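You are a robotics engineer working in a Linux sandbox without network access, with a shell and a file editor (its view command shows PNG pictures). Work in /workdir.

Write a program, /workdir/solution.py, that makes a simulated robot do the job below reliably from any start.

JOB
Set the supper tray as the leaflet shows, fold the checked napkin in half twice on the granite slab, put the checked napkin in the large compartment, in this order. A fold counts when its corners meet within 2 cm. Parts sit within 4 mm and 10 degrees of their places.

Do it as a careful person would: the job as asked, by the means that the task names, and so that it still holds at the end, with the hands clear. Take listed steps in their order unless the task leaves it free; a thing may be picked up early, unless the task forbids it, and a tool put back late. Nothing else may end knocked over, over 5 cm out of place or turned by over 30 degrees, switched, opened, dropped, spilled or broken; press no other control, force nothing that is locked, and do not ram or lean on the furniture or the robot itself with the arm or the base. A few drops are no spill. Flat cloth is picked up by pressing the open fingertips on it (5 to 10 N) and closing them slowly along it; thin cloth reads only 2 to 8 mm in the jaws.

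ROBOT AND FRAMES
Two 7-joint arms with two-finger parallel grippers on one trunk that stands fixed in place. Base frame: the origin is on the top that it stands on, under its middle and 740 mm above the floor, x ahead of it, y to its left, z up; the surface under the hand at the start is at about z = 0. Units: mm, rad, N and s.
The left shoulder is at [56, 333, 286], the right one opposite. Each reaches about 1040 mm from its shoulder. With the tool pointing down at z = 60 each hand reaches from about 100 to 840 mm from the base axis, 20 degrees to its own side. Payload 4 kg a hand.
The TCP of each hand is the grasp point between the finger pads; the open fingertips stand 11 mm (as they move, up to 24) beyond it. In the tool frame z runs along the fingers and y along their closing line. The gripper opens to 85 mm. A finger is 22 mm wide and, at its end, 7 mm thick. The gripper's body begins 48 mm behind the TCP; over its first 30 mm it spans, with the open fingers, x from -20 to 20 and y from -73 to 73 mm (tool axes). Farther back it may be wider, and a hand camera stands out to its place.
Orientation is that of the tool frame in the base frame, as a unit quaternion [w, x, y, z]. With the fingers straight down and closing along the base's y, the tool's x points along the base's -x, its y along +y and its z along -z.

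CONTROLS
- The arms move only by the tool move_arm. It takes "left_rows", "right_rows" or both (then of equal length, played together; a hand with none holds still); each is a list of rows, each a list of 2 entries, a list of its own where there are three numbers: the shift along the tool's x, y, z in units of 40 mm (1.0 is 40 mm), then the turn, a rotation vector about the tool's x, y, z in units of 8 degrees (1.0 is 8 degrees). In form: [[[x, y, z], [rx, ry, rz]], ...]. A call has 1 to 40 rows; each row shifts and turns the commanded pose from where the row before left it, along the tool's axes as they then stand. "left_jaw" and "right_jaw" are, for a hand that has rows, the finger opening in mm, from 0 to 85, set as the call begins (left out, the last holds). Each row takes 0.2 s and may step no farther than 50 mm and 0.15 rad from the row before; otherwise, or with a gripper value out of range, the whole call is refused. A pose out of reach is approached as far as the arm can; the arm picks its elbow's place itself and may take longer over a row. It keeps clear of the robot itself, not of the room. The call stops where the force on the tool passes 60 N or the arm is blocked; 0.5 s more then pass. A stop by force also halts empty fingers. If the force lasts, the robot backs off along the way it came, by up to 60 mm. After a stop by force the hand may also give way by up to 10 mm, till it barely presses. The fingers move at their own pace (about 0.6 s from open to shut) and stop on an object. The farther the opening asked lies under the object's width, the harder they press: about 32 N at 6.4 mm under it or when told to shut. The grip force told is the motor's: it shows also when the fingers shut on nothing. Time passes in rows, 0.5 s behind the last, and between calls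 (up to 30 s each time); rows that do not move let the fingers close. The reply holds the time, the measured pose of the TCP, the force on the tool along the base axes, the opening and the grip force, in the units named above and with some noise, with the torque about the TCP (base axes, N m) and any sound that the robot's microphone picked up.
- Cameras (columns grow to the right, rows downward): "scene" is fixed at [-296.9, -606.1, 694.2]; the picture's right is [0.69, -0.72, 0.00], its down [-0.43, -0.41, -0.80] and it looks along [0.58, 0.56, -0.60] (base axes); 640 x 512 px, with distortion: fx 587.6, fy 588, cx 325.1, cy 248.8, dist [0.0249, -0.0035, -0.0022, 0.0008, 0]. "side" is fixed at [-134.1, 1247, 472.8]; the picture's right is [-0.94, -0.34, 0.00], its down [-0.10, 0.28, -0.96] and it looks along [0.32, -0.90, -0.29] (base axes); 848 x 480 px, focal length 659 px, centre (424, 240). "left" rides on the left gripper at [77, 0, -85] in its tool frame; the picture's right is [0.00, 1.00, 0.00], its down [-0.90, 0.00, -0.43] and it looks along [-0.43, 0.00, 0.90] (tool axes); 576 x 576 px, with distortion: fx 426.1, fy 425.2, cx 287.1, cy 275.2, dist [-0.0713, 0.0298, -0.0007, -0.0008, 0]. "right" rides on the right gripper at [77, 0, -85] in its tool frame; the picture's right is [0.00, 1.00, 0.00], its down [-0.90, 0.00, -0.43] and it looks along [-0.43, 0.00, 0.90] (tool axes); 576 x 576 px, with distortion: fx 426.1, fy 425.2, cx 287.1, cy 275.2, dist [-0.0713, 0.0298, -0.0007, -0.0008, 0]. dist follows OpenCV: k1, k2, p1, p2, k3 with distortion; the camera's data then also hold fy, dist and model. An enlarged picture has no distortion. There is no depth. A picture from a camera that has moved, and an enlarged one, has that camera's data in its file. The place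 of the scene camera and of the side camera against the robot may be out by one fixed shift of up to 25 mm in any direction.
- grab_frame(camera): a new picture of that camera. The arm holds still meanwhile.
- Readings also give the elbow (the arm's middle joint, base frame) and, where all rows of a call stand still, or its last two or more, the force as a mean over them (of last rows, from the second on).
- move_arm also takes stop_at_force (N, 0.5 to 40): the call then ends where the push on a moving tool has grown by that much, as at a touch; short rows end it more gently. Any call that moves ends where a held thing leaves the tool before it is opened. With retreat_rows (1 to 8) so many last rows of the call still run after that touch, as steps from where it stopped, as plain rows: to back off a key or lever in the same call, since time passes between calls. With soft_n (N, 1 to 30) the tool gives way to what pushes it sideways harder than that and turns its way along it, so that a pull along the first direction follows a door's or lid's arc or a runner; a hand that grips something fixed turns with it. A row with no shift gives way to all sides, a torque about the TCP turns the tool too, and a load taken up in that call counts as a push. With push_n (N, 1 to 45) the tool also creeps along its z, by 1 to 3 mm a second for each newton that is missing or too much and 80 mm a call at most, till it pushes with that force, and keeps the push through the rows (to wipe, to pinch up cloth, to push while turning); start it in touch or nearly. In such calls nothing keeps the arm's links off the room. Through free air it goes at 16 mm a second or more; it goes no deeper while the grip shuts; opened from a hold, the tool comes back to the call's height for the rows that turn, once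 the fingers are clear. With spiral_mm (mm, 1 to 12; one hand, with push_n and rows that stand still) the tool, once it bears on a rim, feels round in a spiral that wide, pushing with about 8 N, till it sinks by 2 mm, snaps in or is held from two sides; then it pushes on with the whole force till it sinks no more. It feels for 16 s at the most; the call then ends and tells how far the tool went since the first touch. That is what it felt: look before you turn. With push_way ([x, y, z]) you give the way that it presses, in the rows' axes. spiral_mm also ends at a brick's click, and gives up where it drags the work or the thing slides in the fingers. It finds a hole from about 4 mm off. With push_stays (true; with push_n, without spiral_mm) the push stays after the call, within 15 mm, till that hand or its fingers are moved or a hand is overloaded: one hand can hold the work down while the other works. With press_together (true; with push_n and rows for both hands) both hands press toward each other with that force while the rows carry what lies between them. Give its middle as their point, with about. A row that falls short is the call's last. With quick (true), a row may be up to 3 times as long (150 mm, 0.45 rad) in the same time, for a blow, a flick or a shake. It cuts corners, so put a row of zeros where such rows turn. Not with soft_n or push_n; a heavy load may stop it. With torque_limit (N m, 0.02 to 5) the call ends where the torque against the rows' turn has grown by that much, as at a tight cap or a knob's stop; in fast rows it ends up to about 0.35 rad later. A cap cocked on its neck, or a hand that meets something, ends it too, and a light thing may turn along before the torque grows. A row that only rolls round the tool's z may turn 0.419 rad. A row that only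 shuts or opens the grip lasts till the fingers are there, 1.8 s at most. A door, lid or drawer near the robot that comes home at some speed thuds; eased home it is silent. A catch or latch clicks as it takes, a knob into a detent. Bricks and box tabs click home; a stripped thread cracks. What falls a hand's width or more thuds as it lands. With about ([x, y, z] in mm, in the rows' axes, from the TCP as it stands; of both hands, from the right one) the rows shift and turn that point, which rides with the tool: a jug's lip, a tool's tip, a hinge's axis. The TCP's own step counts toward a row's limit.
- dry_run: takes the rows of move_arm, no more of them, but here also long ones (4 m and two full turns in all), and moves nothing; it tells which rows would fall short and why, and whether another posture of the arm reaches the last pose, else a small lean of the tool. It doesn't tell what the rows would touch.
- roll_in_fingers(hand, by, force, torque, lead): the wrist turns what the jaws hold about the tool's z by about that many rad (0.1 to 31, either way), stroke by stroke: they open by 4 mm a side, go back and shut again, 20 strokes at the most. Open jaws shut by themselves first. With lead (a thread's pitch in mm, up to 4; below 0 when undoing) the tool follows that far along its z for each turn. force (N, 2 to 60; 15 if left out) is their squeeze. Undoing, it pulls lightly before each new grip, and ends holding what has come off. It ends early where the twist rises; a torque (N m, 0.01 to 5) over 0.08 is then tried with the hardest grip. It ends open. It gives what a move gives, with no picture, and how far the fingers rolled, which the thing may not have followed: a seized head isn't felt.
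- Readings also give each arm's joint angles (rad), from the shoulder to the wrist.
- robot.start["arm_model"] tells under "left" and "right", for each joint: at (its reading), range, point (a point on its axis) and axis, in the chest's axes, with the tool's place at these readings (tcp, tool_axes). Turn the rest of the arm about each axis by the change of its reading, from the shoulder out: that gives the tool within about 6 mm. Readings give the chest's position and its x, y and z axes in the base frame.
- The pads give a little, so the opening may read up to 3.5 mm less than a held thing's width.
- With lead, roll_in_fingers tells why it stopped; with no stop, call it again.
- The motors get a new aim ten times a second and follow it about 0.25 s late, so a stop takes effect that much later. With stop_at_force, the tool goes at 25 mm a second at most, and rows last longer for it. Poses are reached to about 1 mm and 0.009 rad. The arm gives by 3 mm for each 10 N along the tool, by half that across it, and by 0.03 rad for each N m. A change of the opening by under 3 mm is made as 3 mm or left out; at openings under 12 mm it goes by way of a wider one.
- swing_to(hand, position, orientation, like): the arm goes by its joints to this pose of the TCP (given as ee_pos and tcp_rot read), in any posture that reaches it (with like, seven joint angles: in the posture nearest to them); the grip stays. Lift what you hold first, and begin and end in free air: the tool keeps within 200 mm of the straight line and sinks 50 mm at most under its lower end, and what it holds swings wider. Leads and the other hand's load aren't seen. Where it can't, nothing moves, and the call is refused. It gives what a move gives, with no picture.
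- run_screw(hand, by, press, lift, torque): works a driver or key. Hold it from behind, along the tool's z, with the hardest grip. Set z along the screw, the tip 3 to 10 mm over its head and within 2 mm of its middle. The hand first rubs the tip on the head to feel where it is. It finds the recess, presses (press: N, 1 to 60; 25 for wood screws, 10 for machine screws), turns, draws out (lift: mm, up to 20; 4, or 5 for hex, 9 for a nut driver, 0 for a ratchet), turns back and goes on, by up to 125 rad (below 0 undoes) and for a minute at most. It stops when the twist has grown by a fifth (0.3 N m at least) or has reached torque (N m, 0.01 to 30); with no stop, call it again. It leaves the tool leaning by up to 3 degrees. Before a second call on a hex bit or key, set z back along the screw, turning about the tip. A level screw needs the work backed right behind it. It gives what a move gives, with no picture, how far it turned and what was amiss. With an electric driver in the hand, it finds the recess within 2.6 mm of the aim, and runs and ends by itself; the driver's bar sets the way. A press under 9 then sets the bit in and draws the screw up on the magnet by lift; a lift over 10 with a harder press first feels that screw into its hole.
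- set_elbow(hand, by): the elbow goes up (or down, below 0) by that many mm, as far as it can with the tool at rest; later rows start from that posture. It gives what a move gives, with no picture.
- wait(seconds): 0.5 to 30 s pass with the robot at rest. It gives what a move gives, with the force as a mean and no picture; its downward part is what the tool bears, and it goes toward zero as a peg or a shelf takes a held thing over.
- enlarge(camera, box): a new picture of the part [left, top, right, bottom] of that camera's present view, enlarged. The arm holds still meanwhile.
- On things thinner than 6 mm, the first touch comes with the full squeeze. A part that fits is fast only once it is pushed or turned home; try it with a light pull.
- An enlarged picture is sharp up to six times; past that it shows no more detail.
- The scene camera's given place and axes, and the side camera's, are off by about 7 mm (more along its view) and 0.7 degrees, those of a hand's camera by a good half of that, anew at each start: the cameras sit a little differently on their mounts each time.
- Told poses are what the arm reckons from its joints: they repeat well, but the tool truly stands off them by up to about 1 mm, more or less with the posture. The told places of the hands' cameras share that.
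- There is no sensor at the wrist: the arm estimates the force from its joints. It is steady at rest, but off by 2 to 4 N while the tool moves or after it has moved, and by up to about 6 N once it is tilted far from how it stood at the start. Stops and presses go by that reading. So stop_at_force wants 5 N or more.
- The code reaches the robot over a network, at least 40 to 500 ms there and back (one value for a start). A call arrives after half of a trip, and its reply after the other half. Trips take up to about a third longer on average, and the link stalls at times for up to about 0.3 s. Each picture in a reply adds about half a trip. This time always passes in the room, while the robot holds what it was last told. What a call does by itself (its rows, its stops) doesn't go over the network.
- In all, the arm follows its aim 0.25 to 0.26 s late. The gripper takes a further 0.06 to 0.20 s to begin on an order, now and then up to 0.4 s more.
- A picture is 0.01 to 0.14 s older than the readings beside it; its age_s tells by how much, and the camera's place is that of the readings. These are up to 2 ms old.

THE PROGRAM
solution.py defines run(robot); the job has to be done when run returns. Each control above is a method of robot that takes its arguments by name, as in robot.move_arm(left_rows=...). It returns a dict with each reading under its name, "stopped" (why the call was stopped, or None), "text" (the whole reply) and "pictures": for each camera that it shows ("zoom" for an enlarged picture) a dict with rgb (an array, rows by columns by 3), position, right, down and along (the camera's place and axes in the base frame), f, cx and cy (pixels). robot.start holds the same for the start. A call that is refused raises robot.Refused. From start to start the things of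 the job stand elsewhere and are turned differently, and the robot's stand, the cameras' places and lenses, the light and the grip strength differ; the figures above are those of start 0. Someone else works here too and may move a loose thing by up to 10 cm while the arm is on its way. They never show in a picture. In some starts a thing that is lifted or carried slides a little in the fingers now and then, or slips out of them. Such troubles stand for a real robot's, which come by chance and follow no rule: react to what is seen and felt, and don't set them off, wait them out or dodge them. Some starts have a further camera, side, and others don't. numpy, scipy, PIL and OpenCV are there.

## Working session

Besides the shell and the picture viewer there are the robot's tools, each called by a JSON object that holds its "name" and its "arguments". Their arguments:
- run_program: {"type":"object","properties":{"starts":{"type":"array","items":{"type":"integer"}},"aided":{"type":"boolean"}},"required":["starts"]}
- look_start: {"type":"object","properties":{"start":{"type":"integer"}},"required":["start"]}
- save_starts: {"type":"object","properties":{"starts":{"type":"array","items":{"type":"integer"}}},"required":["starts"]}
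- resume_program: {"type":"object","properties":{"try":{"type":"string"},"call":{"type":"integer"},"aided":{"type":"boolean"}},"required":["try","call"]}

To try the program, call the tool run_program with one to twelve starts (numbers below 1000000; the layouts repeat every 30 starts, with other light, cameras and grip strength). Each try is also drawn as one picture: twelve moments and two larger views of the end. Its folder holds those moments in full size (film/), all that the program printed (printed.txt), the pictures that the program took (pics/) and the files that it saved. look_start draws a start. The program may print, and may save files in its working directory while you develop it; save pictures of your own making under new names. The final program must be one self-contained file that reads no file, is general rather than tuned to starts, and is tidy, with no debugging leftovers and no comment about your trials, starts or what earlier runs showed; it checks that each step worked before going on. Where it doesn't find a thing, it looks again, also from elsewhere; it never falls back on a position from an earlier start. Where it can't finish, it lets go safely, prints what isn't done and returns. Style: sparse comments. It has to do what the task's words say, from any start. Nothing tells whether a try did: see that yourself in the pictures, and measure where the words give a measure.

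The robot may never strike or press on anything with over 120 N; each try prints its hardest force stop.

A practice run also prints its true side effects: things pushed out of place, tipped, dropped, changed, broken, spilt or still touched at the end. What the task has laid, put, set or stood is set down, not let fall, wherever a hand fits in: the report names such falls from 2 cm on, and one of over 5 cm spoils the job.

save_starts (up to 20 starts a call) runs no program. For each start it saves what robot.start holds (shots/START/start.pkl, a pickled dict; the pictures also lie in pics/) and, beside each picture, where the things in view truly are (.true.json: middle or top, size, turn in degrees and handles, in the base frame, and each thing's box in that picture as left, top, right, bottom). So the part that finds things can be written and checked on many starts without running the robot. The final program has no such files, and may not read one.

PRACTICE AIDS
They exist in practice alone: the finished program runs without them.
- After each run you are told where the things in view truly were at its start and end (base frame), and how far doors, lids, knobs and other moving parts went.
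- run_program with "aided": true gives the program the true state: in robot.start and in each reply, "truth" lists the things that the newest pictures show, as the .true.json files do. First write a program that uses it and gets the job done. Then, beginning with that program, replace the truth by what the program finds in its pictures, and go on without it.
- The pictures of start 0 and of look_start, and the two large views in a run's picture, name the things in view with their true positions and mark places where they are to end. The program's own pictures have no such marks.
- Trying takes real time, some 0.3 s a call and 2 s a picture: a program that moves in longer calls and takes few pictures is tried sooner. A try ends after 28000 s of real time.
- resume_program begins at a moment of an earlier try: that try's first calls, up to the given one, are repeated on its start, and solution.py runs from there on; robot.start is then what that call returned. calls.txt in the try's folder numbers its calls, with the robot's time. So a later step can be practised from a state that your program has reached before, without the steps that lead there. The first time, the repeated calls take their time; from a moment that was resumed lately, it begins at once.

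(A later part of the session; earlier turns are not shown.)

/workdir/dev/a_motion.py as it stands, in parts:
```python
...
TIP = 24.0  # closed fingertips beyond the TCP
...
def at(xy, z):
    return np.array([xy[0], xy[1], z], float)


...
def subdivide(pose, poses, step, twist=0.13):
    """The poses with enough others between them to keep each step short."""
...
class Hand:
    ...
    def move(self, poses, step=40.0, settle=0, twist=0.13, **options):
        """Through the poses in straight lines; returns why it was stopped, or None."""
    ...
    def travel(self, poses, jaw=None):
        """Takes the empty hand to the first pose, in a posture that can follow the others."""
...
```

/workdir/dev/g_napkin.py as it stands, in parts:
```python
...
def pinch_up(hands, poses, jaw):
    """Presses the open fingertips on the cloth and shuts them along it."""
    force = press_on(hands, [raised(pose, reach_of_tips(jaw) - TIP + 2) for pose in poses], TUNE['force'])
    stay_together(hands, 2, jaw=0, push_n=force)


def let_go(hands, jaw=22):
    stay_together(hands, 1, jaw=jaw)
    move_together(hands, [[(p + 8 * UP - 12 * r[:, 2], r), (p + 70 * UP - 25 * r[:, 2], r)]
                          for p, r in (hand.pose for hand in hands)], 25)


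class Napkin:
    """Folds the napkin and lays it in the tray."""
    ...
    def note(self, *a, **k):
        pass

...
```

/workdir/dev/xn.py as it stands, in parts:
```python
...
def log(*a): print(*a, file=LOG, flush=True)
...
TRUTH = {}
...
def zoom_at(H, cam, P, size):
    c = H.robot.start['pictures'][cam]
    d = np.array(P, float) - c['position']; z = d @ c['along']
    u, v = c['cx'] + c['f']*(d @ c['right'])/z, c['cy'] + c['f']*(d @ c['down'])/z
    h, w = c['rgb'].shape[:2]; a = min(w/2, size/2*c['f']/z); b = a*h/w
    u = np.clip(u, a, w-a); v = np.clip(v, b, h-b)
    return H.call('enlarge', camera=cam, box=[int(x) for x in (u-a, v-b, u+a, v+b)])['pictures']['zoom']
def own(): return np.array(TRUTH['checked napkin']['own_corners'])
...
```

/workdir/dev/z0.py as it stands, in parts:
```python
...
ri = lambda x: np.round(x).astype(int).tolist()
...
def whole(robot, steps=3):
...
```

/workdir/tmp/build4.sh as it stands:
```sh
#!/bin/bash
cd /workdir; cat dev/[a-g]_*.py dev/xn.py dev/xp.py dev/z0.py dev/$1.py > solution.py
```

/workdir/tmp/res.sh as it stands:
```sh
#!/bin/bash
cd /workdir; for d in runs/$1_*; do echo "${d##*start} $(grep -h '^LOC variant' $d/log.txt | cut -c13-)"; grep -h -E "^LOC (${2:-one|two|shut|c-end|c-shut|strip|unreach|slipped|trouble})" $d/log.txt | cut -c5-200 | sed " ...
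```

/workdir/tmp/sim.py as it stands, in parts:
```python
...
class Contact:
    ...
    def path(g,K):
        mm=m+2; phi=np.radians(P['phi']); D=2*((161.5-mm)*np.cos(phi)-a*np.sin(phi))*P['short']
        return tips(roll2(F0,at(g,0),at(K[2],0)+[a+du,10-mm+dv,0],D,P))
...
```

{"name": "run_program", "arguments": {"starts": [9001,9031,9061,9091,9123,9153,9181,9211,9241,9271,9301,9331], "aided": true}}

```text
start 9001: the program ran to its end; ended at 50 s after 19 calls; force stops 0; side effects: none; picture: runs/040_start9001/film.png
truly, at the start (base frame, mm): soup cup middle [119.0, -215.0, 34.0], turned -61.0 degrees; soup cup cover middle [304.0, -238.0, 17.0], turned -103.0 degrees; salt pot middle [503.0, -54.0, 27.0], turned 155.0 degrees; pepper pot middle [505.0, -152.0, 27.0], turned -71.0 degrees; relish dish middle [434.0, -202.0, 16.0], turned -82.0 degrees; beech soup spoon middle [233.0, -122.0, 7.0], turned -121.0 degrees; checked napkin middle [371.0, -806.0, 8.0], its own corners [[209.0, -634.0, 9.0], [202.0, -958.0, 9.0], [525.0, -972.0, 9.0], [532.0, -648.0, 9.0]], 100% lying open; granite slab top [371.0, -806.0, 8.0], turned -91.0 degrees; large compartment top [301.0, -404.0, 6.0], turned -91.0 degrees; supper tray middle [357.0, -435.0, 9.0], turned -91.0 degrees; leaflet middle [646.0, -390.0, 133.0], turned -91.0 degrees; empanada middle [422.0, 59.0, 23.0], turned -88.0 degrees; empanada middle [340.0, 60.0, 23.0], turned -97.0 degrees; walnut board middle [340.0, 60.0, 6.0], turned -91.0 degrees; empanada middle [258.0, 61.0, 23.0], turned -86.0 degrees; white pizza box inner wall middle [352.0, 198.0, 2.0], turned to 0.0 degrees (shut 90.0, open 0.0)
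truly, at the end (base frame, mm): soup cup middle [119.0, -215.0, 34.0], turned -61.0 degrees; soup cup cover middle [304.0, -238.0, 17.0], turned -103.0 degrees; salt pot middle [503.0, -54.0, 27.0], turned 155.0 degrees; pepper pot middle [505.0, -152.0, 27.0], turned -71.0 degrees; relish dish middle [434.0, -202.0, 16.0], turned -82.0 degrees; beech soup spoon middle [233.0, -122.0, 7.0], turned -121.0 degrees; checked napkin middle [380.0, -866.0, 12.0], its own corners [[228.0, -831.0, 10.0], [212.0, -949.0, 9.0], [536.0, -954.0, 9.0], [524.0, -946.0, 19.0]], 53% lying open; granite slab top [371.0, -806.0, 8.0], turned -91.0 degrees; large compartment top [301.0, -404.0, 6.0], turned -91.0 degrees
truly, parts that move: white pizza box inner wall turns from 90 (shut) to 0 (open) degrees: 0 at the start, 0 to 0 on the way, 0 at the end; white pizza box lid flap turns from 90 (shut) to 0 (open) degrees: 0 at the start, 0 to 0 on the way, 0 at the end; white pizza box left lid wing turns from 90 (shut) to 0 (open) degrees: 0 at the start, 0 to 0 on the way, 0 at the end; white pizza box lid turns from 90 (shut) to 0 (open) degrees: 0 at the start, 0 to 0 on the way, 0 at the end; white pizza box back wall turns from 90 (shut) to 0 (open) degrees: -0 at the start, -0 to -0 on the way, -0 at the end; white pizza box left back ear turns from 90 (shut) to 0 (open) degrees: 0 at the start, 0 to 0 on the way, 0 at the end

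start 9031: the program ran to its end; ended at 62 s after 21 calls; force stops 0; side effects: none; picture: runs/040_start9031/film.png
truly, at the start (base frame, mm): soup cup middle [119.0, -215.0, 34.0], turned -61.0 degrees; soup cup cover middle [304.0, -238.0, 17.0], turned -103.0 degrees; salt pot middle [503.0, -54.0, 27.0], turned 155.0 degrees; pepper pot middle [505.0, -152.0, 27.0], turned -71.0 degrees; relish dish middle [434.0, -202.0, 16.0], turned -82.0 degrees; beech soup spoon middle [233.0, -122.0, 7.0], turned -121.0 degrees; checked napkin middle [371.0, -806.0, 8.0], its own corners [[209.0, -634.0, 9.0], [202.0, -958.0, 9.0], [525.0, -972.0, 9.0], [532.0, -648.0, 9.0]], 100% lying open; granite slab top [371.0, -806.0, 8.0], turned -91.0 degrees; large compartment top [301.0, -404.0, 6.0], turned -91.0 degrees; empanada middle [422.0, 59.0, 23.0], turned -88.0 degrees; empanada middle [340.0, 60.0, 23.0], turned -97.0 degrees; walnut board middle [340.0, 60.0, 6.0], turned -91.0 degrees; empanada middle [258.0, 61.0, 23.0], turned -86.0 degrees; supper tray middle [357.0, -435.0, 9.0], turned -91.0 degrees; white pizza box inner wall middle [352.0, 198.0, 2.0], turned to 0.0 degrees (shut 90.0, open 0.0); white pizza box wall top middle [352.0, 225.0, 2.0], turned to -0.0 degrees (shut 90.0, open 0.0)
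truly, at the end (base frame, mm): soup cup middle [119.0, -215.0, 34.0], turned -61.0 degrees; soup cup cover middle [304.0, -238.0, 17.0], turned -103.0 degrees; salt pot middle [503.0, -54.0, 27.0], turned 155.0 degrees; pepper pot middle [505.0, -152.0, 27.0], turned -71.0 degrees; relish dish middle [434.0, -202.0, 16.0], turned -82.0 degrees; beech soup spoon middle [233.0, -122.0, 7.0], turned -121.0 degrees; checked napkin middle [381.0, -866.0, 12.0], its own corners [[227.0, -835.0, 10.0], [213.0, -948.0, 9.0], [536.0, -954.0, 9.0], [526.0, -944.0, 22.0]], 53% lying open; granite slab top [371.0, -806.0, 8.0], turned -91.0 degrees; large compartment top [301.0, -404.0, 6.0], turned -91.0 degrees
truly, parts that move: white pizza box inner wall turns from 90 (shut) to 0 (open) degrees: 0 at the start, 0 to 0 on the way, 0 at the end; white pizza box wall top turns from 90 (shut) to 0 (open) degrees: -0 at the start, -0 to -0 on the way, -0 at the end; white pizza box lid flap turns from 90 (shut) to 0 (open) degrees: 0 at the start, 0 to 0 on the way, 0 at the end; white pizza box lid turns from 90 (shut) to 0 (open) degrees: 0 at the start, 0 to 0 on the way, 0 at the end; white pizza box right lid wing turns from 90 (shut) to 0 (open) degrees: 0 at the start, 0 to 0 on the way, 0 at the end; white pizza box back wall turns from 90 (shut) to 0 (open) degrees: -0 at the start, -0 to -0 on the way, -0 at the end; white pizza box right back ear turns from 90 (shut) to 0 (open) degrees: 0 at the start, 0 to 0 on the way, 0 at the end

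start 9061: the program ran to its end; ended at 48 s after 19 calls; force stops 0; side effects: none; picture: runs/040_start9061/film.png
truly, at the start (base frame, mm): soup cup middle [119.0, -215.0, 34.0], turned -61.0 degrees; soup cup cover middle [304.0, -238.0, 17.0], turned -103.0 degrees; salt pot middle [503.0, -54.0, 27.0], turned 155.0 degrees; pepper pot middle [505.0, -152.0, 27.0], turned -71.0 degrees; relish dish middle [434.0, -202.0, 16.0], turned -82.0 degrees; beech soup spoon middle [233.0, -122.0, 7.0], turned -121.0 degrees; checked napkin middle [371.0, -806.0, 8.0], its own corners [[209.0, -634.0, 9.0], [202.0, -958.0, 9.0], [525.0, -972.0, 9.0], [532.0, -648.0, 9.0]], 100% lying open; granite slab top [371.0, -806.0, 8.0], turned -91.0 degrees; large compartment top [301.0, -404.0, 6.0], turned -91.0 degrees; empanada middle [422.0, 59.0, 23.0], turned -88.0 degrees; supper tray middle [357.0, -435.0, 9.0], turned -91.0 degrees; leaflet middle [646.0, -390.0, 133.0], turned -91.0 degrees; empanada middle [340.0, 60.0, 23.0], turned -97.0 degrees; walnut board middle [340.0, 60.0, 6.0], turned -91.0 degrees; empanada middle [258.0, 61.0, 23.0], turned -86.0 degrees; white pizza box inner wall middle [352.0, 198.0, 2.0], turned to 0.0 degrees (shut 90.0, open 0.0)
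truly, at the end (base frame, mm): soup cup middle [119.0, -215.0, 34.0], turned -61.0 degrees; soup cup cover middle [304.0, -238.0, 17.0], turned -103.0 degrees; salt pot middle [503.0, -54.0, 27.0], turned 155.0 degrees; pepper pot middle [505.0, -152.0, 27.0], turned -71.0 degrees; relish dish middle [434.0, -202.0, 16.0], turned -82.0 degrees; beech soup spoon middle [233.0, -122.0, 7.0], turned -121.0 degrees; checked napkin middle [382.0, -866.0, 12.0], its own corners [[232.0, -822.0, 10.0], [215.0, -948.0, 9.0], [538.0, -954.0, 9.0], [524.0, -949.0, 22.0]], 53% lying open; granite slab top [371.0, -806.0, 8.0], turned -91.0 degrees; large compartment top [301.0, -404.0, 6.0], turned -91.0 degrees
truly, parts that move: white pizza box inner wall turns from 90 (shut) to 0 (open) degrees: 0 at the start, 0 to 0 on the way, 0 at the end; white pizza box lid flap turns from 90 (shut) to 0 (open) degrees: 0 at the start, 0 to 0 on the way, 0 at the end; white pizza box left lid wing turns from 90 (shut) to 0 (open) degrees: 0 at the start, 0 to 0 on the way, 0 at the end; white pizza box lid turns from 90 (shut) to 0 (open) degrees: 0 at the start, 0 to 0 on the way, 0 at the end; white pizza box right lid wing turns from 90 (shut) to 0 (open) degrees: 0 at the start, 0 to 0 on the way, 0 at the end; white pizza box left back ear turns from 90 (shut) to 0 (open) degrees: 0 at the start, 0 to 0 on the way, 0 at the end

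start 9091: the program ran to its end; ended at 56 s after 21 calls; force stops 0; side effects: none; picture: runs/040_start9091/film.png
truly, at the start (base frame, mm): soup cup middle [119.0, -215.0, 34.0], turned -61.0 degrees; soup cup cover middle [304.0, -238.0, 17.0], turned -103.0 degrees; salt pot middle [503.0, -54.0, 27.0], turned 155.0 degrees; pepper pot middle [505.0, -152.0, 27.0], turned -71.0 degrees; relish dish middle [434.0, -202.0, 16.0], turned -82.0 degrees; beech soup spoon middle [233.0, -122.0, 7.0], turned -121.0 degrees; checked napkin middle [371.0, -806.0, 8.0], its own corners [[209.0, -634.0, 9.0], [202.0, -958.0, 9.0], [525.0, -972.0, 9.0], [532.0, -648.0, 9.0]], 100% lying open; granite slab top [371.0, -806.0, 8.0], turned -91.0 degrees; large compartment top [301.0, -404.0, 6.0], turned -91.0 degrees; supper tray middle [357.0, -435.0, 9.0], turned -91.0 degrees; leaflet middle [646.0, -390.0, 133.0], turned -91.0 degrees; empanada middle [422.0, 59.0, 23.0], turned -88.0 degrees; empanada middle [340.0, 60.0, 23.0], turned -97.0 degrees; walnut board middle [340.0, 60.0, 6.0], turned -91.0 degrees; empanada middle [258.0, 61.0, 23.0], turned -86.0 degrees
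truly, at the end (base frame, mm): soup cup middle [119.0, -215.0, 34.0], turned -61.0 degrees; soup cup cover middle [304.0, -238.0, 17.0], turned -103.0 degrees; salt pot middle [503.0, -54.0, 27.0], turned 155.0 degrees; pepper pot middle [505.0, -152.0, 27.0], turned -71.0 degrees; relish dish middle [434.0, -202.0, 16.0], turned -82.0 degrees; beech soup spoon middle [233.0, -122.0, 7.0], turned -121.0 degrees; checked napkin middle [381.0, -865.0, 12.0], its own corners [[228.0, -831.0, 10.0], [214.0, -948.0, 9.0], [537.0, -953.0, 9.0], [526.0, -944.0, 21.0]], 53% lying open; granite slab top [371.0, -806.0, 8.0], turned -91.0 degrees; large compartment top [301.0, -404.0, 6.0], turned -91.0 degrees

start 9123: the program ran to its end; ended at 54 s after 21 calls; force stops 0; side effects: none; picture: runs/040_start9123/film.png
truly, at the start (base frame, mm): soup cup middle [98.0, -72.0, 34.0], turned -141.0 degrees; soup cup cover middle [260.0, -11.0, 17.0], turned -125.0 degrees; salt pot middle [429.0, 120.0, 27.0], turned 133.0 degrees; pepper pot middle [475.0, 150.0, 27.0], turned -144.0 degrees; relish dish middle [401.0, -43.0, 16.0], turned -117.0 degrees; beech soup spoon middle [228.0, 78.0, 7.0], turned -80.0 degrees; checked napkin middle [371.0, -594.0, 8.0], its own corners [[209.0, -422.0, 9.0], [202.0, -746.0, 9.0], [525.0, -759.0, 9.0], [532.0, -436.0, 9.0]], 100% lying open; granite slab top [371.0, -593.0, 8.0], turned -91.0 degrees; large compartment top [301.0, -192.0, 6.0], turned -91.0 degrees; supper tray middle [357.0, -223.0, 9.0], turned -91.0 degrees; leaflet middle [646.0, -178.0, 133.0], turned -91.0 degrees; empanada middle [422.0, 271.0, 23.0], turned -88.0 degrees; empanada middle [340.0, 272.0, 23.0], turned -97.0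 degrees; walnut board middle [340.0, 272.0, 6.0], turned -91.0 degrees; empanada middle [258.0, 273.0, 23.0], turned -86.0 degrees
truly, at the end (base frame, mm): soup cup middle [98.0, -72.0, 34.0], turned -141.0 degrees; soup cup cover middle [260.0, -11.0, 17.0], turned -125.0 degrees; salt pot middle [429.0, 120.0, 27.0], turned 133.0 degrees; pepper pot middle [475.0, 150.0, 27.0], turned -144.0 degrees; relish dish middle [401.0, -43.0, 16.0], turned -117.0 degrees; beech soup spoon middle [228.0, 78.0, 7.0], turned -80.0 degrees; checked napkin middle [381.0, -654.0, 12.0], its own corners [[223.0, -623.0, 9.0], [215.0, -738.0, 9.0], [538.0, -748.0, 9.0], [519.0, -689.0, 35.0]], 55% lying open; granite slab top [371.0, -593.0, 8.0], turned -91.0 degrees; large compartment top [301.0, -192.0, 6.0], turned -91.0 degrees
truly, parts that move: white pizza box left back ear turns from 90 (shut) to 0 (open) degrees: 0 at the start, 0 to 0 on the way, 0 at the end

start 9153: the program ran to its end; ended at 66 s after 25 calls; force stops 0; side effects: none; picture: runs/040_start9153/film.png
truly, at the start (base frame, mm): soup cup middle [98.0, -72.0, 34.0], turned -141.0 degrees; soup cup cover middle [260.0, -11.0, 17.0], turned -125.0 degrees; salt pot middle [429.0, 120.0, 27.0], turned 133.0 degrees; pepper pot middle [475.0, 150.0, 27.0], turned -144.0 degrees; relish dish middle [401.0, -43.0, 16.0], turned -117.0 degrees; beech soup spoon middle [228.0, 78.0, 7.0], turned -80.0 degrees; checked napkin middle [371.0, -594.0, 8.0], its own corners [[209.0, -422.0, 9.0], [202.0, -746.0, 9.0], [525.0, -759.0, 9.0], [532.0, -436.0, 9.0]], 100% lying open; granite slab top [371.0, -593.0, 8.0], turned -91.0 degrees; large compartment top [301.0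, -192.0, 6.0], turned -91.0 degrees; leaflet middle [646.0, -178.0, 133.0], turned -91.0 degrees; supper tray middle [357.0, -223.0, 9.0], turned -91.0 degrees; empanada middle [422.0, 271.0, 23.0], turned -88.0 degrees
truly, at the end (base frame, mm): soup cup middle [98.0, -72.0, 34.0], turned -141.0 degrees; soup cup cover middle [260.0, -11.0, 17.0], turned -125.0 degrees; salt pot middle [429.0, 120.0, 27.0], turned 133.0 degrees; pepper pot middle [475.0, 150.0, 27.0], turned -144.0 degrees; relish dish middle [401.0, -43.0, 16.0], turned -117.0 degrees; beech soup spoon middle [228.0, 78.0, 7.0], turned -80.0 degrees; checked napkin middle [396.0, -665.0, 11.0], its own corners [[213.0, -670.0, 9.0], [229.0, -741.0, 9.0], [550.0, -779.0, 9.0], [497.0, -661.0, 11.0]], 60% lying open; granite slab top [371.0, -593.0, 8.0], turned -91.0 degrees; large compartment top [301.0, -192.0, 6.0], turned -91.0 degrees

start 9181: the program ran to its end; ended at 60 s after 21 calls; force stops 0; side effects: none; picture: runs/040_start9181/film.png
truly, at the start (base frame, mm): soup cup middle [119.0, -215.0, 34.0], turned -61.0 degrees; soup cup cover middle [304.0, -238.0, 17.0], turned -103.0 degrees; salt pot middle [503.0, -54.0, 27.0], turned 155.0 degrees; pepper pot middle [505.0, -152.0, 27.0], turned -71.0 degrees; relish dish middle [434.0, -202.0, 16.0], turned -82.0 degrees; beech soup spoon middle [233.0, -122.0, 7.0], turned -121.0 degrees; checked napkin middle [371.0, -806.0, 8.0], its own corners [[209.0, -634.0, 9.0], [202.0, -958.0, 9.0], [525.0, -972.0, 9.0], [532.0, -648.0, 9.0]], 100% lying open; granite slab top [371.0, -806.0, 8.0], turned -91.0 degrees; large compartment top [301.0, -404.0, 6.0], turned -91.0 degrees; supper tray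 middle [357.0, -435.0, 9.0], turned -91.0 degrees; empanada middle [340.0, 60.0, 23.0], turned -97.0 degrees; empanada middle [422.0, 59.0, 23.0], turned -88.0 degrees; walnut board middle [340.0, 60.0, 6.0], turned -91.0 degrees; leaflet middle [646.0, -390.0, 133.0], turned -91.0 degrees; empanada middle [258.0, 61.0, 23.0], turned -86.0 degrees; white pizza box inner wall middle [352.0, 198.0, 2.0], turned to 0.0 degrees (shut 90.0, open 0.0)
truly, at the end (base frame, mm): soup cup middle [119.0, -215.0, 34.0], turned -61.0 degrees; soup cup cover middle [304.0, -238.0, 17.0], turned -103.0 degrees; salt pot middle [503.0, -54.0, 27.0], turned 155.0 degrees; pepper pot middle [505.0, -152.0, 27.0], turned -71.0 degrees; relish dish middle [434.0, -202.0, 16.0], turned -82.0 degrees; beech soup spoon middle [233.0, -122.0, 7.0], turned -121.0 degrees; checked napkin middle [362.0, -742.0, 13.0], its own corners [[196.0, -656.0, 9.0], [211.0, -659.0, 12.0], [515.0, -746.0, 10.0], [520.0, -659.0, 9.0]], 51% lying open; granite slab top [371.0, -806.0, 8.0], turned -91.0 degrees; large compartment top [301.0, -404.0, 6.0], turned -91.0 degrees
truly, parts that move: white pizza box inner wall turns from 90 (shut) to 0 (open) degrees: 0 at the start, 0 to 0 on the way, 0 at the end

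start 9211: the program ran to its end; ended at 56 s after 21 calls; force stops 0; side effects: none; picture: runs/040_start9211/film.png
truly, at the start (base frame, mm): soup cup middle [119.0, -215.0, 34.0], turned -61.0 degrees; soup cup cover middle [304.0, -238.0, 17.0], turned -103.0 degrees; salt pot middle [503.0, -54.0, 27.0], turned 155.0 degrees; pepper pot middle [505.0, -152.0, 27.0], turned -71.0 degrees; relish dish middle [434.0, -202.0, 16.0], turned -82.0 degrees; beech soup spoon middle [233.0, -122.0, 7.0], turned -121.0 degrees; checked napkin middle [371.0, -806.0, 8.0], its own corners [[209.0, -634.0, 9.0], [202.0, -958.0, 9.0], [525.0, -972.0, 9.0], [532.0, -648.0, 9.0]], 100% lying open; granite slab top [371.0, -806.0, 8.0], turned -91.0 degrees; large compartment top [301.0, -404.0, 6.0], turned -91.0 degrees; leaflet middle [646.0, -390.0, 133.0], turned -91.0 degrees; supper tray middle [357.0, -435.0, 9.0], turned -91.0 degrees; empanada middle [422.0, 59.0, 23.0], turned -88.0 degrees; empanada middle [340.0, 60.0, 23.0], turned -97.0 degrees; walnut board middle [340.0, 60.0, 6.0], turned -91.0 degrees; white pizza box right front ear middle [468.0, 249.0, 2.0], turned to -0.0 degrees (shut 90.0, open 0.0); empanada middle [258.0, 61.0, 23.0], turned -86.0 degrees
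truly, at the end (base frame, mm): soup cup middle [119.0, -215.0, 34.0], turned -61.0 degrees; soup cup cover middle [304.0, -238.0, 17.0], turned -103.0 degrees; salt pot middle [503.0, -54.0, 27.0], turned 155.0 degrees; pepper pot middle [505.0, -152.0, 27.0], turned -71.0 degrees; relish dish middle [434.0, -202.0, 16.0], turned -82.0 degrees; beech soup spoon middle [233.0, -122.0, 7.0], turned -121.0 degrees; checked napkin middle [363.0, -736.0, 10.0], its own corners [[194.0, -655.0, 9.0], [205.0, -658.0, 10.0], [520.0, -662.0, 9.0], [517.0, -658.0, 9.0]], 53% lying open; granite slab top [371.0, -806.0, 8.0], turned -91.0 degrees; large compartment top [301.0, -404.0, 6.0], turned -91.0 degrees
truly, parts that move: white pizza box right front ear turns from 90 (shut) to 0 (open) degrees: -0 at the start, -0 to -0 on the way, -0 at the end

start 9241: the program ran to its end; ended at 54 s after 21 calls; force stops 0; side effects: none; picture: runs/040_start9241/film.png
truly, at the start (base frame, mm): soup cup middle [119.0, -215.0, 34.0], turned -61.0 degrees; soup cup cover middle [304.0, -238.0, 17.0], turned -103.0 degrees; salt pot middle [503.0, -54.0, 27.0], turned 155.0 degrees; pepper pot middle [505.0, -152.0, 27.0], turned -71.0 degrees; relish dish middle [434.0, -202.0, 16.0], turned -82.0 degrees; beech soup spoon middle [233.0, -122.0, 7.0], turned -121.0 degrees; checked napkin middle [371.0, -806.0, 8.0], its own corners [[209.0, -634.0, 9.0], [202.0, -958.0, 9.0], [525.0, -972.0, 9.0], [532.0, -648.0, 9.0]], 100% lying open; granite slab top [371.0, -806.0, 8.0], turned -91.0 degrees; large compartment top [301.0, -404.0, 6.0], turned -91.0 degrees; empanada middle [422.0, 59.0, 23.0], turned -88.0 degrees; empanada middle [340.0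, 60.0, 23.0], turned -97.0 degrees; walnut board middle [340.0, 60.0, 6.0], turned -91.0 degrees; empanada middle [258.0, 61.0, 23.0], turned -86.0 degrees; supper tray middle [357.0, -435.0, 9.0], turned -91.0 degrees; leaflet middle [646.0, -390.0, 133.0], turned -91.0 degrees; white pizza box inner wall middle [352.0, 198.0, 2.0], turned to 0.0 degrees (shut 90.0, open 0.0)
truly, at the end (base frame, mm): soup cup middle [119.0, -215.0, 34.0], turned -61.0 degrees; soup cup cover middle [304.0, -238.0, 17.0], turned -103.0 degrees; salt pot middle [503.0, -54.0, 27.0], turned 155.0 degrees; pepper pot middle [505.0, -152.0, 27.0], turned -71.0 degrees; relish dish middle [434.0, -202.0, 16.0], turned -82.0 degrees; beech soup spoon middle [233.0, -122.0, 7.0], turned -121.0 degrees; checked napkin middle [362.0, -742.0, 12.0], its own corners [[196.0, -655.0, 9.0], [210.0, -659.0, 16.0], [497.0, -776.0, 9.0], [519.0, -659.0, 9.0]], 52% lying open; granite slab top [371.0, -806.0, 8.0], turned -91.0 degrees; large compartment top [301.0, -404.0, 6.0], turned -91.0 degrees
truly, parts that move: white pizza box inner wall turns from 90 (shut) to 0 (open) degrees: 0 at the start, 0 to 0 on the way, 0 at the end

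start 9271: the program ran to its end; ended at 48 s after 19 calls; force stops 0; side effects: none; picture: runs/040_start9271/film.png
truly, at the start (base frame, mm): soup cup middle [119.0, -215.0, 34.0], turned -61.0 degrees; soup cup cover middle [304.0, -238.0, 17.0], turned -103.0 degrees; salt pot middle [503.0, -54.0, 27.0], turned 155.0 degrees; pepper pot middle [505.0, -152.0, 27.0], turned -71.0 degrees; relish dish middle [434.0, -202.0, 16.0], turned -82.0 degrees; beech soup spoon middle [233.0, -122.0, 7.0], turned -121.0 degrees; checked napkin middle [371.0, -806.0, 8.0], its own corners [[209.0, -634.0, 9.0], [202.0, -958.0, 9.0], [525.0, -972.0, 9.0], [532.0, -648.0, 9.0]], 100% lying open; granite slab top [371.0, -806.0, 8.0], turned -91.0 degrees; large compartment top [301.0, -404.0, 6.0], turned -91.0 degrees; empanada middle [422.0, 59.0, 23.0], turned -88.0 degrees; empanada middle [340.0, 60.0, 23.0], turned -97.0 degrees; walnut board middle [340.0, 60.0, 6.0], turned -91.0 degrees; empanada middle [258.0, 61.0, 23.0], turned -86.0 degrees; white pizza box inner wall middle [352.0, 198.0, 2.0], turned to 0.0 degrees (shut 90.0, open 0.0); supper tray middle [357.0, -435.0, 9.0], turned -91.0 degrees; white pizza box wall top middle [352.0, 225.0, 2.0], turned to -0.0 degrees (shut 90.0, open 0.0)
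truly, at the end (base frame, mm): soup cup middle [119.0, -215.0, 34.0], turned -61.0 degrees; soup cup cover middle [304.0, -238.0, 17.0], turned -103.0 degrees; salt pot middle [503.0, -54.0, 27.0], turned 155.0 degrees; pepper pot middle [505.0, -152.0, 27.0], turned -71.0 degrees; relish dish middle [434.0, -202.0, 16.0], turned -82.0 degrees; beech soup spoon middle [233.0, -122.0, 7.0], turned -121.0 degrees; checked napkin middle [380.0, -864.0, 13.0], its own corners [[223.0, -835.0, 9.0], [214.0, -948.0, 9.0], [537.0, -954.0, 9.0], [526.0, -933.0, 27.0]], 53% lying open; granite slab top [371.0, -806.0, 8.0], turned -91.0 degrees; large compartment top [301.0, -404.0, 6.0], turned -91.0 degrees
truly, parts that move: white pizza box inner wall turns from 90 (shut) to 0 (open) degrees: 0 at the start, 0 to 0 on the way, 0 at the end; white pizza box wall top turns from 90 (shut) to 0 (open) degrees: -0 at the start, -0 to -0 on the way, -0 at the end

start 9301: the program ran to its end; ended at 50 s after 23 calls; force stops 0; side effects: none; picture: runs/040_start9301/film.png
truly, at the start (base frame, mm): soup cup middle [119.0, -215.0, 34.0], turned -61.0 degrees; soup cup cover middle [304.0, -238.0, 17.0], turned -103.0 degrees; salt pot middle [503.0, -54.0, 27.0], turned 155.0 degrees; pepper pot middle [505.0, -152.0, 27.0], turned -71.0 degrees; relish dish middle [434.0, -202.0, 16.0], turned -82.0 degrees; beech soup spoon middle [233.0, -122.0, 7.0], turned -121.0 degrees; checked napkin middle [371.0, -806.0, 8.0], its own corners [[209.0, -634.0, 9.0], [202.0, -958.0, 9.0], [525.0, -972.0, 9.0], [532.0, -648.0, 9.0]], 100% lying open; granite slab top [371.0, -806.0, 8.0], turned -91.0 degrees; large compartment top [301.0, -404.0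, 6.0], turned -91.0 degrees; empanada middle [340.0, 60.0, 23.0], turned -97.0 degrees; empanada middle [422.0, 59.0, 23.0], turned -88.0 degrees; walnut board middle [340.0, 60.0, 6.0], turned -91.0 degrees; empanada middle [258.0, 61.0, 23.0], turned -86.0 degrees; leaflet middle [646.0, -390.0, 133.0], turned -91.0 degrees; supper tray middle [357.0, -435.0, 9.0], turned -91.0 degrees; white pizza box inner wall middle [352.0, 198.0, 2.0], turned to 0.0 degrees (shut 90.0, open 0.0)
truly, at the end (base frame, mm): soup cup middle [119.0, -215.0, 34.0], turned -61.0 degrees; soup cup cover middle [304.0, -238.0, 17.0], turned -103.0 degrees; salt pot middle [503.0, -54.0, 27.0], turned 155.0 degrees; pepper pot middle [505.0, -152.0, 27.0], turned -71.0 degrees; relish dish middle [434.0, -202.0, 16.0], turned -82.0 degrees; beech soup spoon middle [233.0, -122.0, 7.0], turned -121.0 degrees; checked napkin middle [381.0, -864.0, 12.0], its own corners [[221.0, -835.0, 10.0], [214.0, -949.0, 9.0], [538.0, -958.0, 9.0], [520.0, -944.0, 20.0]], 55% lying open; granite slab top [371.0, -806.0, 8.0], turned -91.0 degrees; large compartment top [301.0, -404.0, 6.0], turned -91.0 degrees
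truly, parts that move: white pizza box inner wall turns from 90 (shut) to 0 (open) degrees: 0 at the start, 0 to 0 on the way, 0 at the end

start 9331: the program ran to its end; ended at 54 s after 21 calls; force stops 0; side effects: none; picture: runs/040_start9331/film.png
truly, at the start (base frame, mm): soup cup middle [119.0, -215.0, 34.0], turned -61.0 degrees; soup cup cover middle [304.0, -238.0, 17.0], turned -103.0 degrees; salt pot middle [503.0, -54.0, 27.0], turned 155.0 degrees; pepper pot middle [505.0, -152.0, 27.0], turned -71.0 degrees; relish dish middle [434.0, -202.0, 16.0], turned -82.0 degrees; beech soup spoon middle [233.0, -122.0, 7.0], turned -121.0 degrees; checked napkin middle [371.0, -806.0, 8.0], its own corners [[209.0, -634.0, 9.0], [202.0, -958.0, 9.0], [525.0, -972.0, 9.0], [532.0, -648.0, 9.0]], 100% lying open; granite slab top [371.0, -806.0, 8.0], turned -91.0 degrees; large compartment top [301.0, -404.0, 6.0], turned -91.0 degrees; supper tray middle [357.0, -435.0, 9.0], turned -91.0 degrees; empanada middle [422.0, 59.0, 23.0], turned -88.0 degrees; leaflet middle [646.0, -390.0, 133.0], turned -91.0 degrees; empanada middle [340.0, 60.0, 23.0], turned -97.0 degrees; walnut board middle [340.0, 60.0, 6.0], turned -91.0 degrees; white pizza box right front ear middle [468.0, 249.0, 2.0], turned to -0.0 degrees (shut 90.0, open 0.0); white pizza box inner wall middle [352.0, 198.0, 2.0], turned to 0.0 degrees (shut 90.0, open 0.0)
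truly, at the end (base frame, mm): soup cup middle [119.0, -215.0, 34.0], turned -61.0 degrees; soup cup cover middle [304.0, -238.0, 17.0], turned -103.0 degrees; salt pot middle [503.0, -54.0, 27.0], turned 155.0 degrees; pepper pot middle [505.0, -152.0, 27.0], turned -71.0 degrees; relish dish middle [434.0, -202.0, 16.0], turned -82.0 degrees; beech soup spoon middle [233.0, -122.0, 7.0], turned -121.0 degrees; checked napkin middle [365.0, -740.0, 10.0], its own corners [[196.0, -656.0, 9.0], [210.0, -665.0, 11.0], [525.0, -674.0, 10.0], [519.0, -659.0, 9.0]], 53% lying open; granite slab top [371.0, -806.0, 8.0], turned -91.0 degrees; large compartment top [301.0, -404.0, 6.0], turned -91.0 degrees
truly, parts that move: white pizza box right front ear turns from 90 (shut) to 0 (open) degrees: -0 at the start, -0 to -0 on the way, -0 at the end; white pizza box inner wall turns from 90 (shut) to 0 (open) degrees: 0 at the start, 0 to 0 on the way, 0 at the end; white pizza box lid turns from 90 (shut) to 0 (open) degrees: 0 at the start, 0 to 0 on the way, 0 at the end; white pizza box right lid wing turns from 90 (shut) to 0 (open) degrees: 0 at the start, 0 to 0 on the way, 0 at the end; white pizza box back wall turns from 90 (shut) to 0 (open) degrees: -0 at the start, -0 to -0 on the way, -0 at the end
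```

```bash
cd /workdir && cat > dev/z3.py <<'EOF'
def stepwise(N, plans, **options):
    (H, path), = plans
    H.travel(path, jaw=36); pinch_up([H], path[1:2], 36); N.note('shut', [H])
    C0 = own()[N.order]; mid = C0.mean(0)
    ps = path[2:5] + subdivide(path[4], path[5:], 14, 9)
    for i, p in enumerate(ps):
        H.move([p], step=25); C = own()[N.order]
        log('LOC step', i, 'tip', ri(np.append((p[0] + TIP*p[1][:, 2] - C0[0]) @ N.vw.T, (p[0] + TIP*p[1][:, 2])[2])), [ri(np.append((c - C0[0]) @ N.vw.T, c[2])) for c in C], 'top', TRUTH['checked napkin']['top_z'])
        zoom_at(H, 'scene', at(mid, 10), 430)
    let_go([H])
Napkin.carry_over = stepwise
def run(robot): whole(robot, 1)
EOF
bash tmp/build4.sh z3
```

```text
(no output)
```

{"name": "run_program", "arguments": {"starts": [9361,9363], "aided": true}}

```text
start 9361: the program ran to its end; ended at 68 s after 52 calls; force stops 0; side effects: none; picture: runs/041_start9361/film.png
truly, at the start (base frame, mm): soup cup middle [119.0, -215.0, 34.0], turned -61.0 degrees; soup cup cover middle [304.0, -238.0, 17.0], turned -103.0 degrees; salt pot middle [503.0, -54.0, 27.0], turned 155.0 degrees; pepper pot middle [505.0, -152.0, 27.0], turned -71.0 degrees; relish dish middle [434.0, -202.0, 16.0], turned -82.0 degrees; beech soup spoon middle [233.0, -122.0, 7.0], turned -121.0 degrees; checked napkin middle [371.0, -806.0, 8.0], its own corners [[209.0, -634.0, 9.0], [202.0, -958.0, 9.0], [525.0, -972.0, 9.0], [532.0, -648.0, 9.0]], 100% lying open; granite slab top [371.0, -806.0, 8.0], turned -91.0 degrees; large compartment top [301.0, -404.0, 6.0], turned -91.0 degrees; supper tray middle [357.0, -435.0, 9.0], turned -91.0 degrees; empanada middle [422.0, 59.0, 23.0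], turned -88.0 degrees; empanada middle [340.0, 60.0, 23.0], turned -97.0 degrees; walnut board middle [340.0, 60.0, 6.0], turned -91.0 degrees; empanada middle [258.0, 61.0, 23.0], turned -86.0 degrees; leaflet middle [646.0, -390.0, 133.0], turned -91.0 degrees; white pizza box inner wall middle [352.0, 198.0, 2.0], turned to 0.0 degrees (shut 90.0, open 0.0)
truly, at the end (base frame, mm): soup cup middle [119.0, -215.0, 34.0], turned -61.0 degrees; soup cup cover middle [304.0, -238.0, 17.0], turned -103.0 degrees; salt pot middle [503.0, -54.0, 27.0], turned 155.0 degrees; pepper pot middle [505.0, -152.0, 27.0], turned -71.0 degrees; relish dish middle [434.0, -202.0, 16.0], turned -82.0 degrees; beech soup spoon middle [233.0, -122.0, 7.0], turned -121.0 degrees; checked napkin middle [380.0, -869.0, 12.0], its own corners [[209.0, -904.0, 9.0], [213.0, -946.0, 9.0], [536.0, -953.0, 9.0], [521.0, -951.0, 14.0]], 52% lying open; granite slab top [371.0, -806.0, 8.0], turned -91.0 degrees; large compartment top [301.0, -404.0, 6.0], turned -91.0 degrees
truly, parts that move: white pizza box inner wall turns from 90 (shut) to 0 (open) degrees: 0 at the start, 0 to 0 on the way, 0 at the end

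start 9363: the program ran to its end; ended at 79 s after 50 calls; force stops 0; side effects: none; picture: runs/041_start9363/film.png
truly, at the start (base frame, mm): soup cup middle [98.0, -72.0, 34.0], turned -141.0 degrees; soup cup cover middle [260.0, -11.0, 17.0], turned -125.0 degrees; salt pot middle [429.0, 120.0, 27.0], turned 133.0 degrees; pepper pot middle [475.0, 150.0, 27.0], turned -144.0 degrees; relish dish middle [401.0, -43.0, 16.0], turned -117.0 degrees; beech soup spoon middle [228.0, 78.0, 7.0], turned -80.0 degrees; checked napkin middle [371.0, -594.0, 8.0], its own corners [[209.0, -422.0, 9.0], [202.0, -746.0, 9.0], [525.0, -759.0, 9.0], [532.0, -436.0, 9.0]], 100% lying open; granite slab top [371.0, -593.0, 8.0], turned -91.0 degrees; large compartment top [301.0, -192.0, 6.0], turned -91.0 degrees; leaflet middle [646.0, -178.0, 133.0], turned -91.0 degrees; supper tray middle [357.0, -223.0, 9.0], turned -91.0 degrees; empanada middle [422.0, 271.0, 23.0], turned -88.0 degrees
truly, at the end (base frame, mm): soup cup middle [98.0, -72.0, 34.0], turned -141.0 degrees; soup cup cover middle [260.0, -11.0, 17.0], turned -125.0 degrees; salt pot middle [429.0, 120.0, 27.0], turned 133.0 degrees; pepper pot middle [475.0, 150.0, 27.0], turned -144.0 degrees; relish dish middle [401.0, -43.0, 16.0], turned -117.0 degrees; beech soup spoon middle [228.0, 78.0, 7.0], turned -80.0 degrees; checked napkin middle [379.0, -661.0, 10.0], its own corners [[217.0, -744.0, 9.0], [213.0, -736.0, 9.0], [536.0, -739.0, 9.0], [528.0, -735.0, 17.0]], 54% lying open; granite slab top [371.0, -593.0, 8.0], turned -91.0 degrees; large compartment top [301.0, -192.0, 6.0], turned -91.0 degrees; white pizza box left back ear middle [241.0, 707.0, 2.0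], turned to 0.0 degrees (shut 90.0, open 0.0)
truly, parts that move: white pizza box left back ear turns from 90 (shut) to 0 (open) degrees: 0 at the start, 0 to 0 on the way, 0 at the end; white pizza box left lid wing turns from 90 (shut) to 0 (open) degrees: 0 at the start, 0 to 0 on the way, 0 at the end; white pizza box back wall turns from 90 (shut) to 0 (open) degrees: -0 at the start, -0 to -0 on the way, -0 at the end; white pizza box lid turns from 90 (shut) to 0 (open) degrees: 0 at the start, 0 to 0 on the way, 0 at the end; white pizza box left side turns from 90 (shut) to 0 (open) degrees: 0 at the start, 0 to 0 on the way, 0 at the end
```

```bash
cd /workdir && bash tmp/res.sh 041 'step|one'; python tmp/tagm.py 041 6 310 'zoom' 9361
```

```text
9361 
   step 0 tip [47,-49,36] [[12,-13,38],[-10,-294,10],[312,32,9],[314,-291,9]] top 45.0
   step 1 tip [73,-58,54] [[94,1,68],[-10,-289,13],[312,32,9],[314,-291,9]] top 68.0
   step 2 tip [164,-109,40] [[205,-59,52],[-3,-292,27],[312,32,9],[314,-291,9]] top 53.0
   step 3 tip [173,-107,34] [[208,-54,44],[34,-310,20],[312,32,9],[314,-291,9]] top 46.0
   step 4 tip [182,-105,29] [[214,-48,39],[46,-314,9],[312,32,9],[314,-291,9]] top 40.0
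   step 5 tip [192,-101,30] [[218,-43,43],[76,-322,9],[312,32,9],[314,-291,9]] top 43.0
   step 6 tip [201,-97,30] [[220,-38,46],[99,-325,9],[312,32,9],[314,-291,9]] top 46.0
   step 7 tip [210,-93,29] [[223,-33,51],[124,-327,9],[312,32,9],[314,-291,9]] top 51.0
   step 8 tip [220,-88,30] [[217,-31,51],[147,-327,9],[312,32,9],[314,-291,9]] top 51.0
   step 9 tip [228,-82,29] [[216,-28,50],[172,-325,9],[312,32,9],[314,-291,9]] top 50.0
   step 10 tip [237,-76,29] [[214,-26,50],[209,-322,9],[313,32,9],[314,-291,9]] top 52.0
   step 11 tip [246,-68,29] [[217,-22,45],[232,-316,9],[313,33,9],[314,-291,9]] top 49.0
   step 12 tip [254,-61,30] [[219,-18,42],[253,-310,9],[313,33,9],[314,-290,9]] top 49.0
   step 13 tip [262,-53,25] [[223,-10,33],[265,-303,9],[313,33,9],[314,-290,9]] top 42.0
   step 14 tip [270,-44,21] [[230,1,26],[273,-295,9],[313,33,9],[314,-290,9]] top 42.0
   one  1-3 [-2,-15] 2-4 [-42,-5] top 39 
9363 
   step 0 tip [51,-52,36] [[18,-11,45],[-5,-294,9],[317,33,9],[319,-290,9]] top 47.0
   step 1 tip [77,-60,54] [[95,4,54],[-5,-288,12],[317,33,9],[318,-290,9]] top 66.0
   step 2 tip [168,-112,40] [[203,-55,38],[6,-294,29],[317,33,9],[319,-290,9]] top 50.0
   step 3 tip [177,-109,34] [[210,-49,30],[43,-313,20],[317,33,9],[319,-290,9]] top 46.0
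   step 4 tip [187,-107,30] [[214,-46,25],[56,-316,9],[317,33,9],[319,-290,9]] top 41.0
   step 5 tip [196,-103,29] [[219,-41,24],[81,-323,9],[317,33,9],[319,-290,9]] top 40.0
   step 6 tip [205,-99,29] [[223,-33,25],[109,-327,9],[317,33,9],[319,-290,9]] top 41.0
   step 7 tip [214,-94,29] [[228,-27,24],[136,-328,9],[317,33,9],[319,-290,9]] top 41.0
   step 8 tip [224,-89,29] [[232,-23,20],[160,-328,9],[317,33,9],[319,-290,9]] top 41.0
   step 9 tip [232,-83,29] [[236,-16,17],[190,-326,9],[317,33,9],[319,-290,9]] top 40.0
   step 10 tip [241,-77,29] [[240,-11,18],[219,-323,9],[317,33,9],[319,-290,9]] top 41.0
   step 11 tip [250,-69,29] [[242,-4,16],[246,-317,9],[317,33,9],[319,-290,9]] top 40.0
   step 12 tip [258,-62,30] [[245,2,16],[275,-308,9],[317,33,9],[319,-290,9]] top 41.0
   step 13 tip [266,-53,25] [[250,10,12],[302,-296,9],[317,33,9],[319,-290,9]] top 37.0
   step 14 tip [274,-44,22] [[251,19,11],[327,-285,9],[317,34,9],[319,-290,9]] top 34.0
   one  1-3 [-4,-8] 2-4 [8,4] top 25 
```

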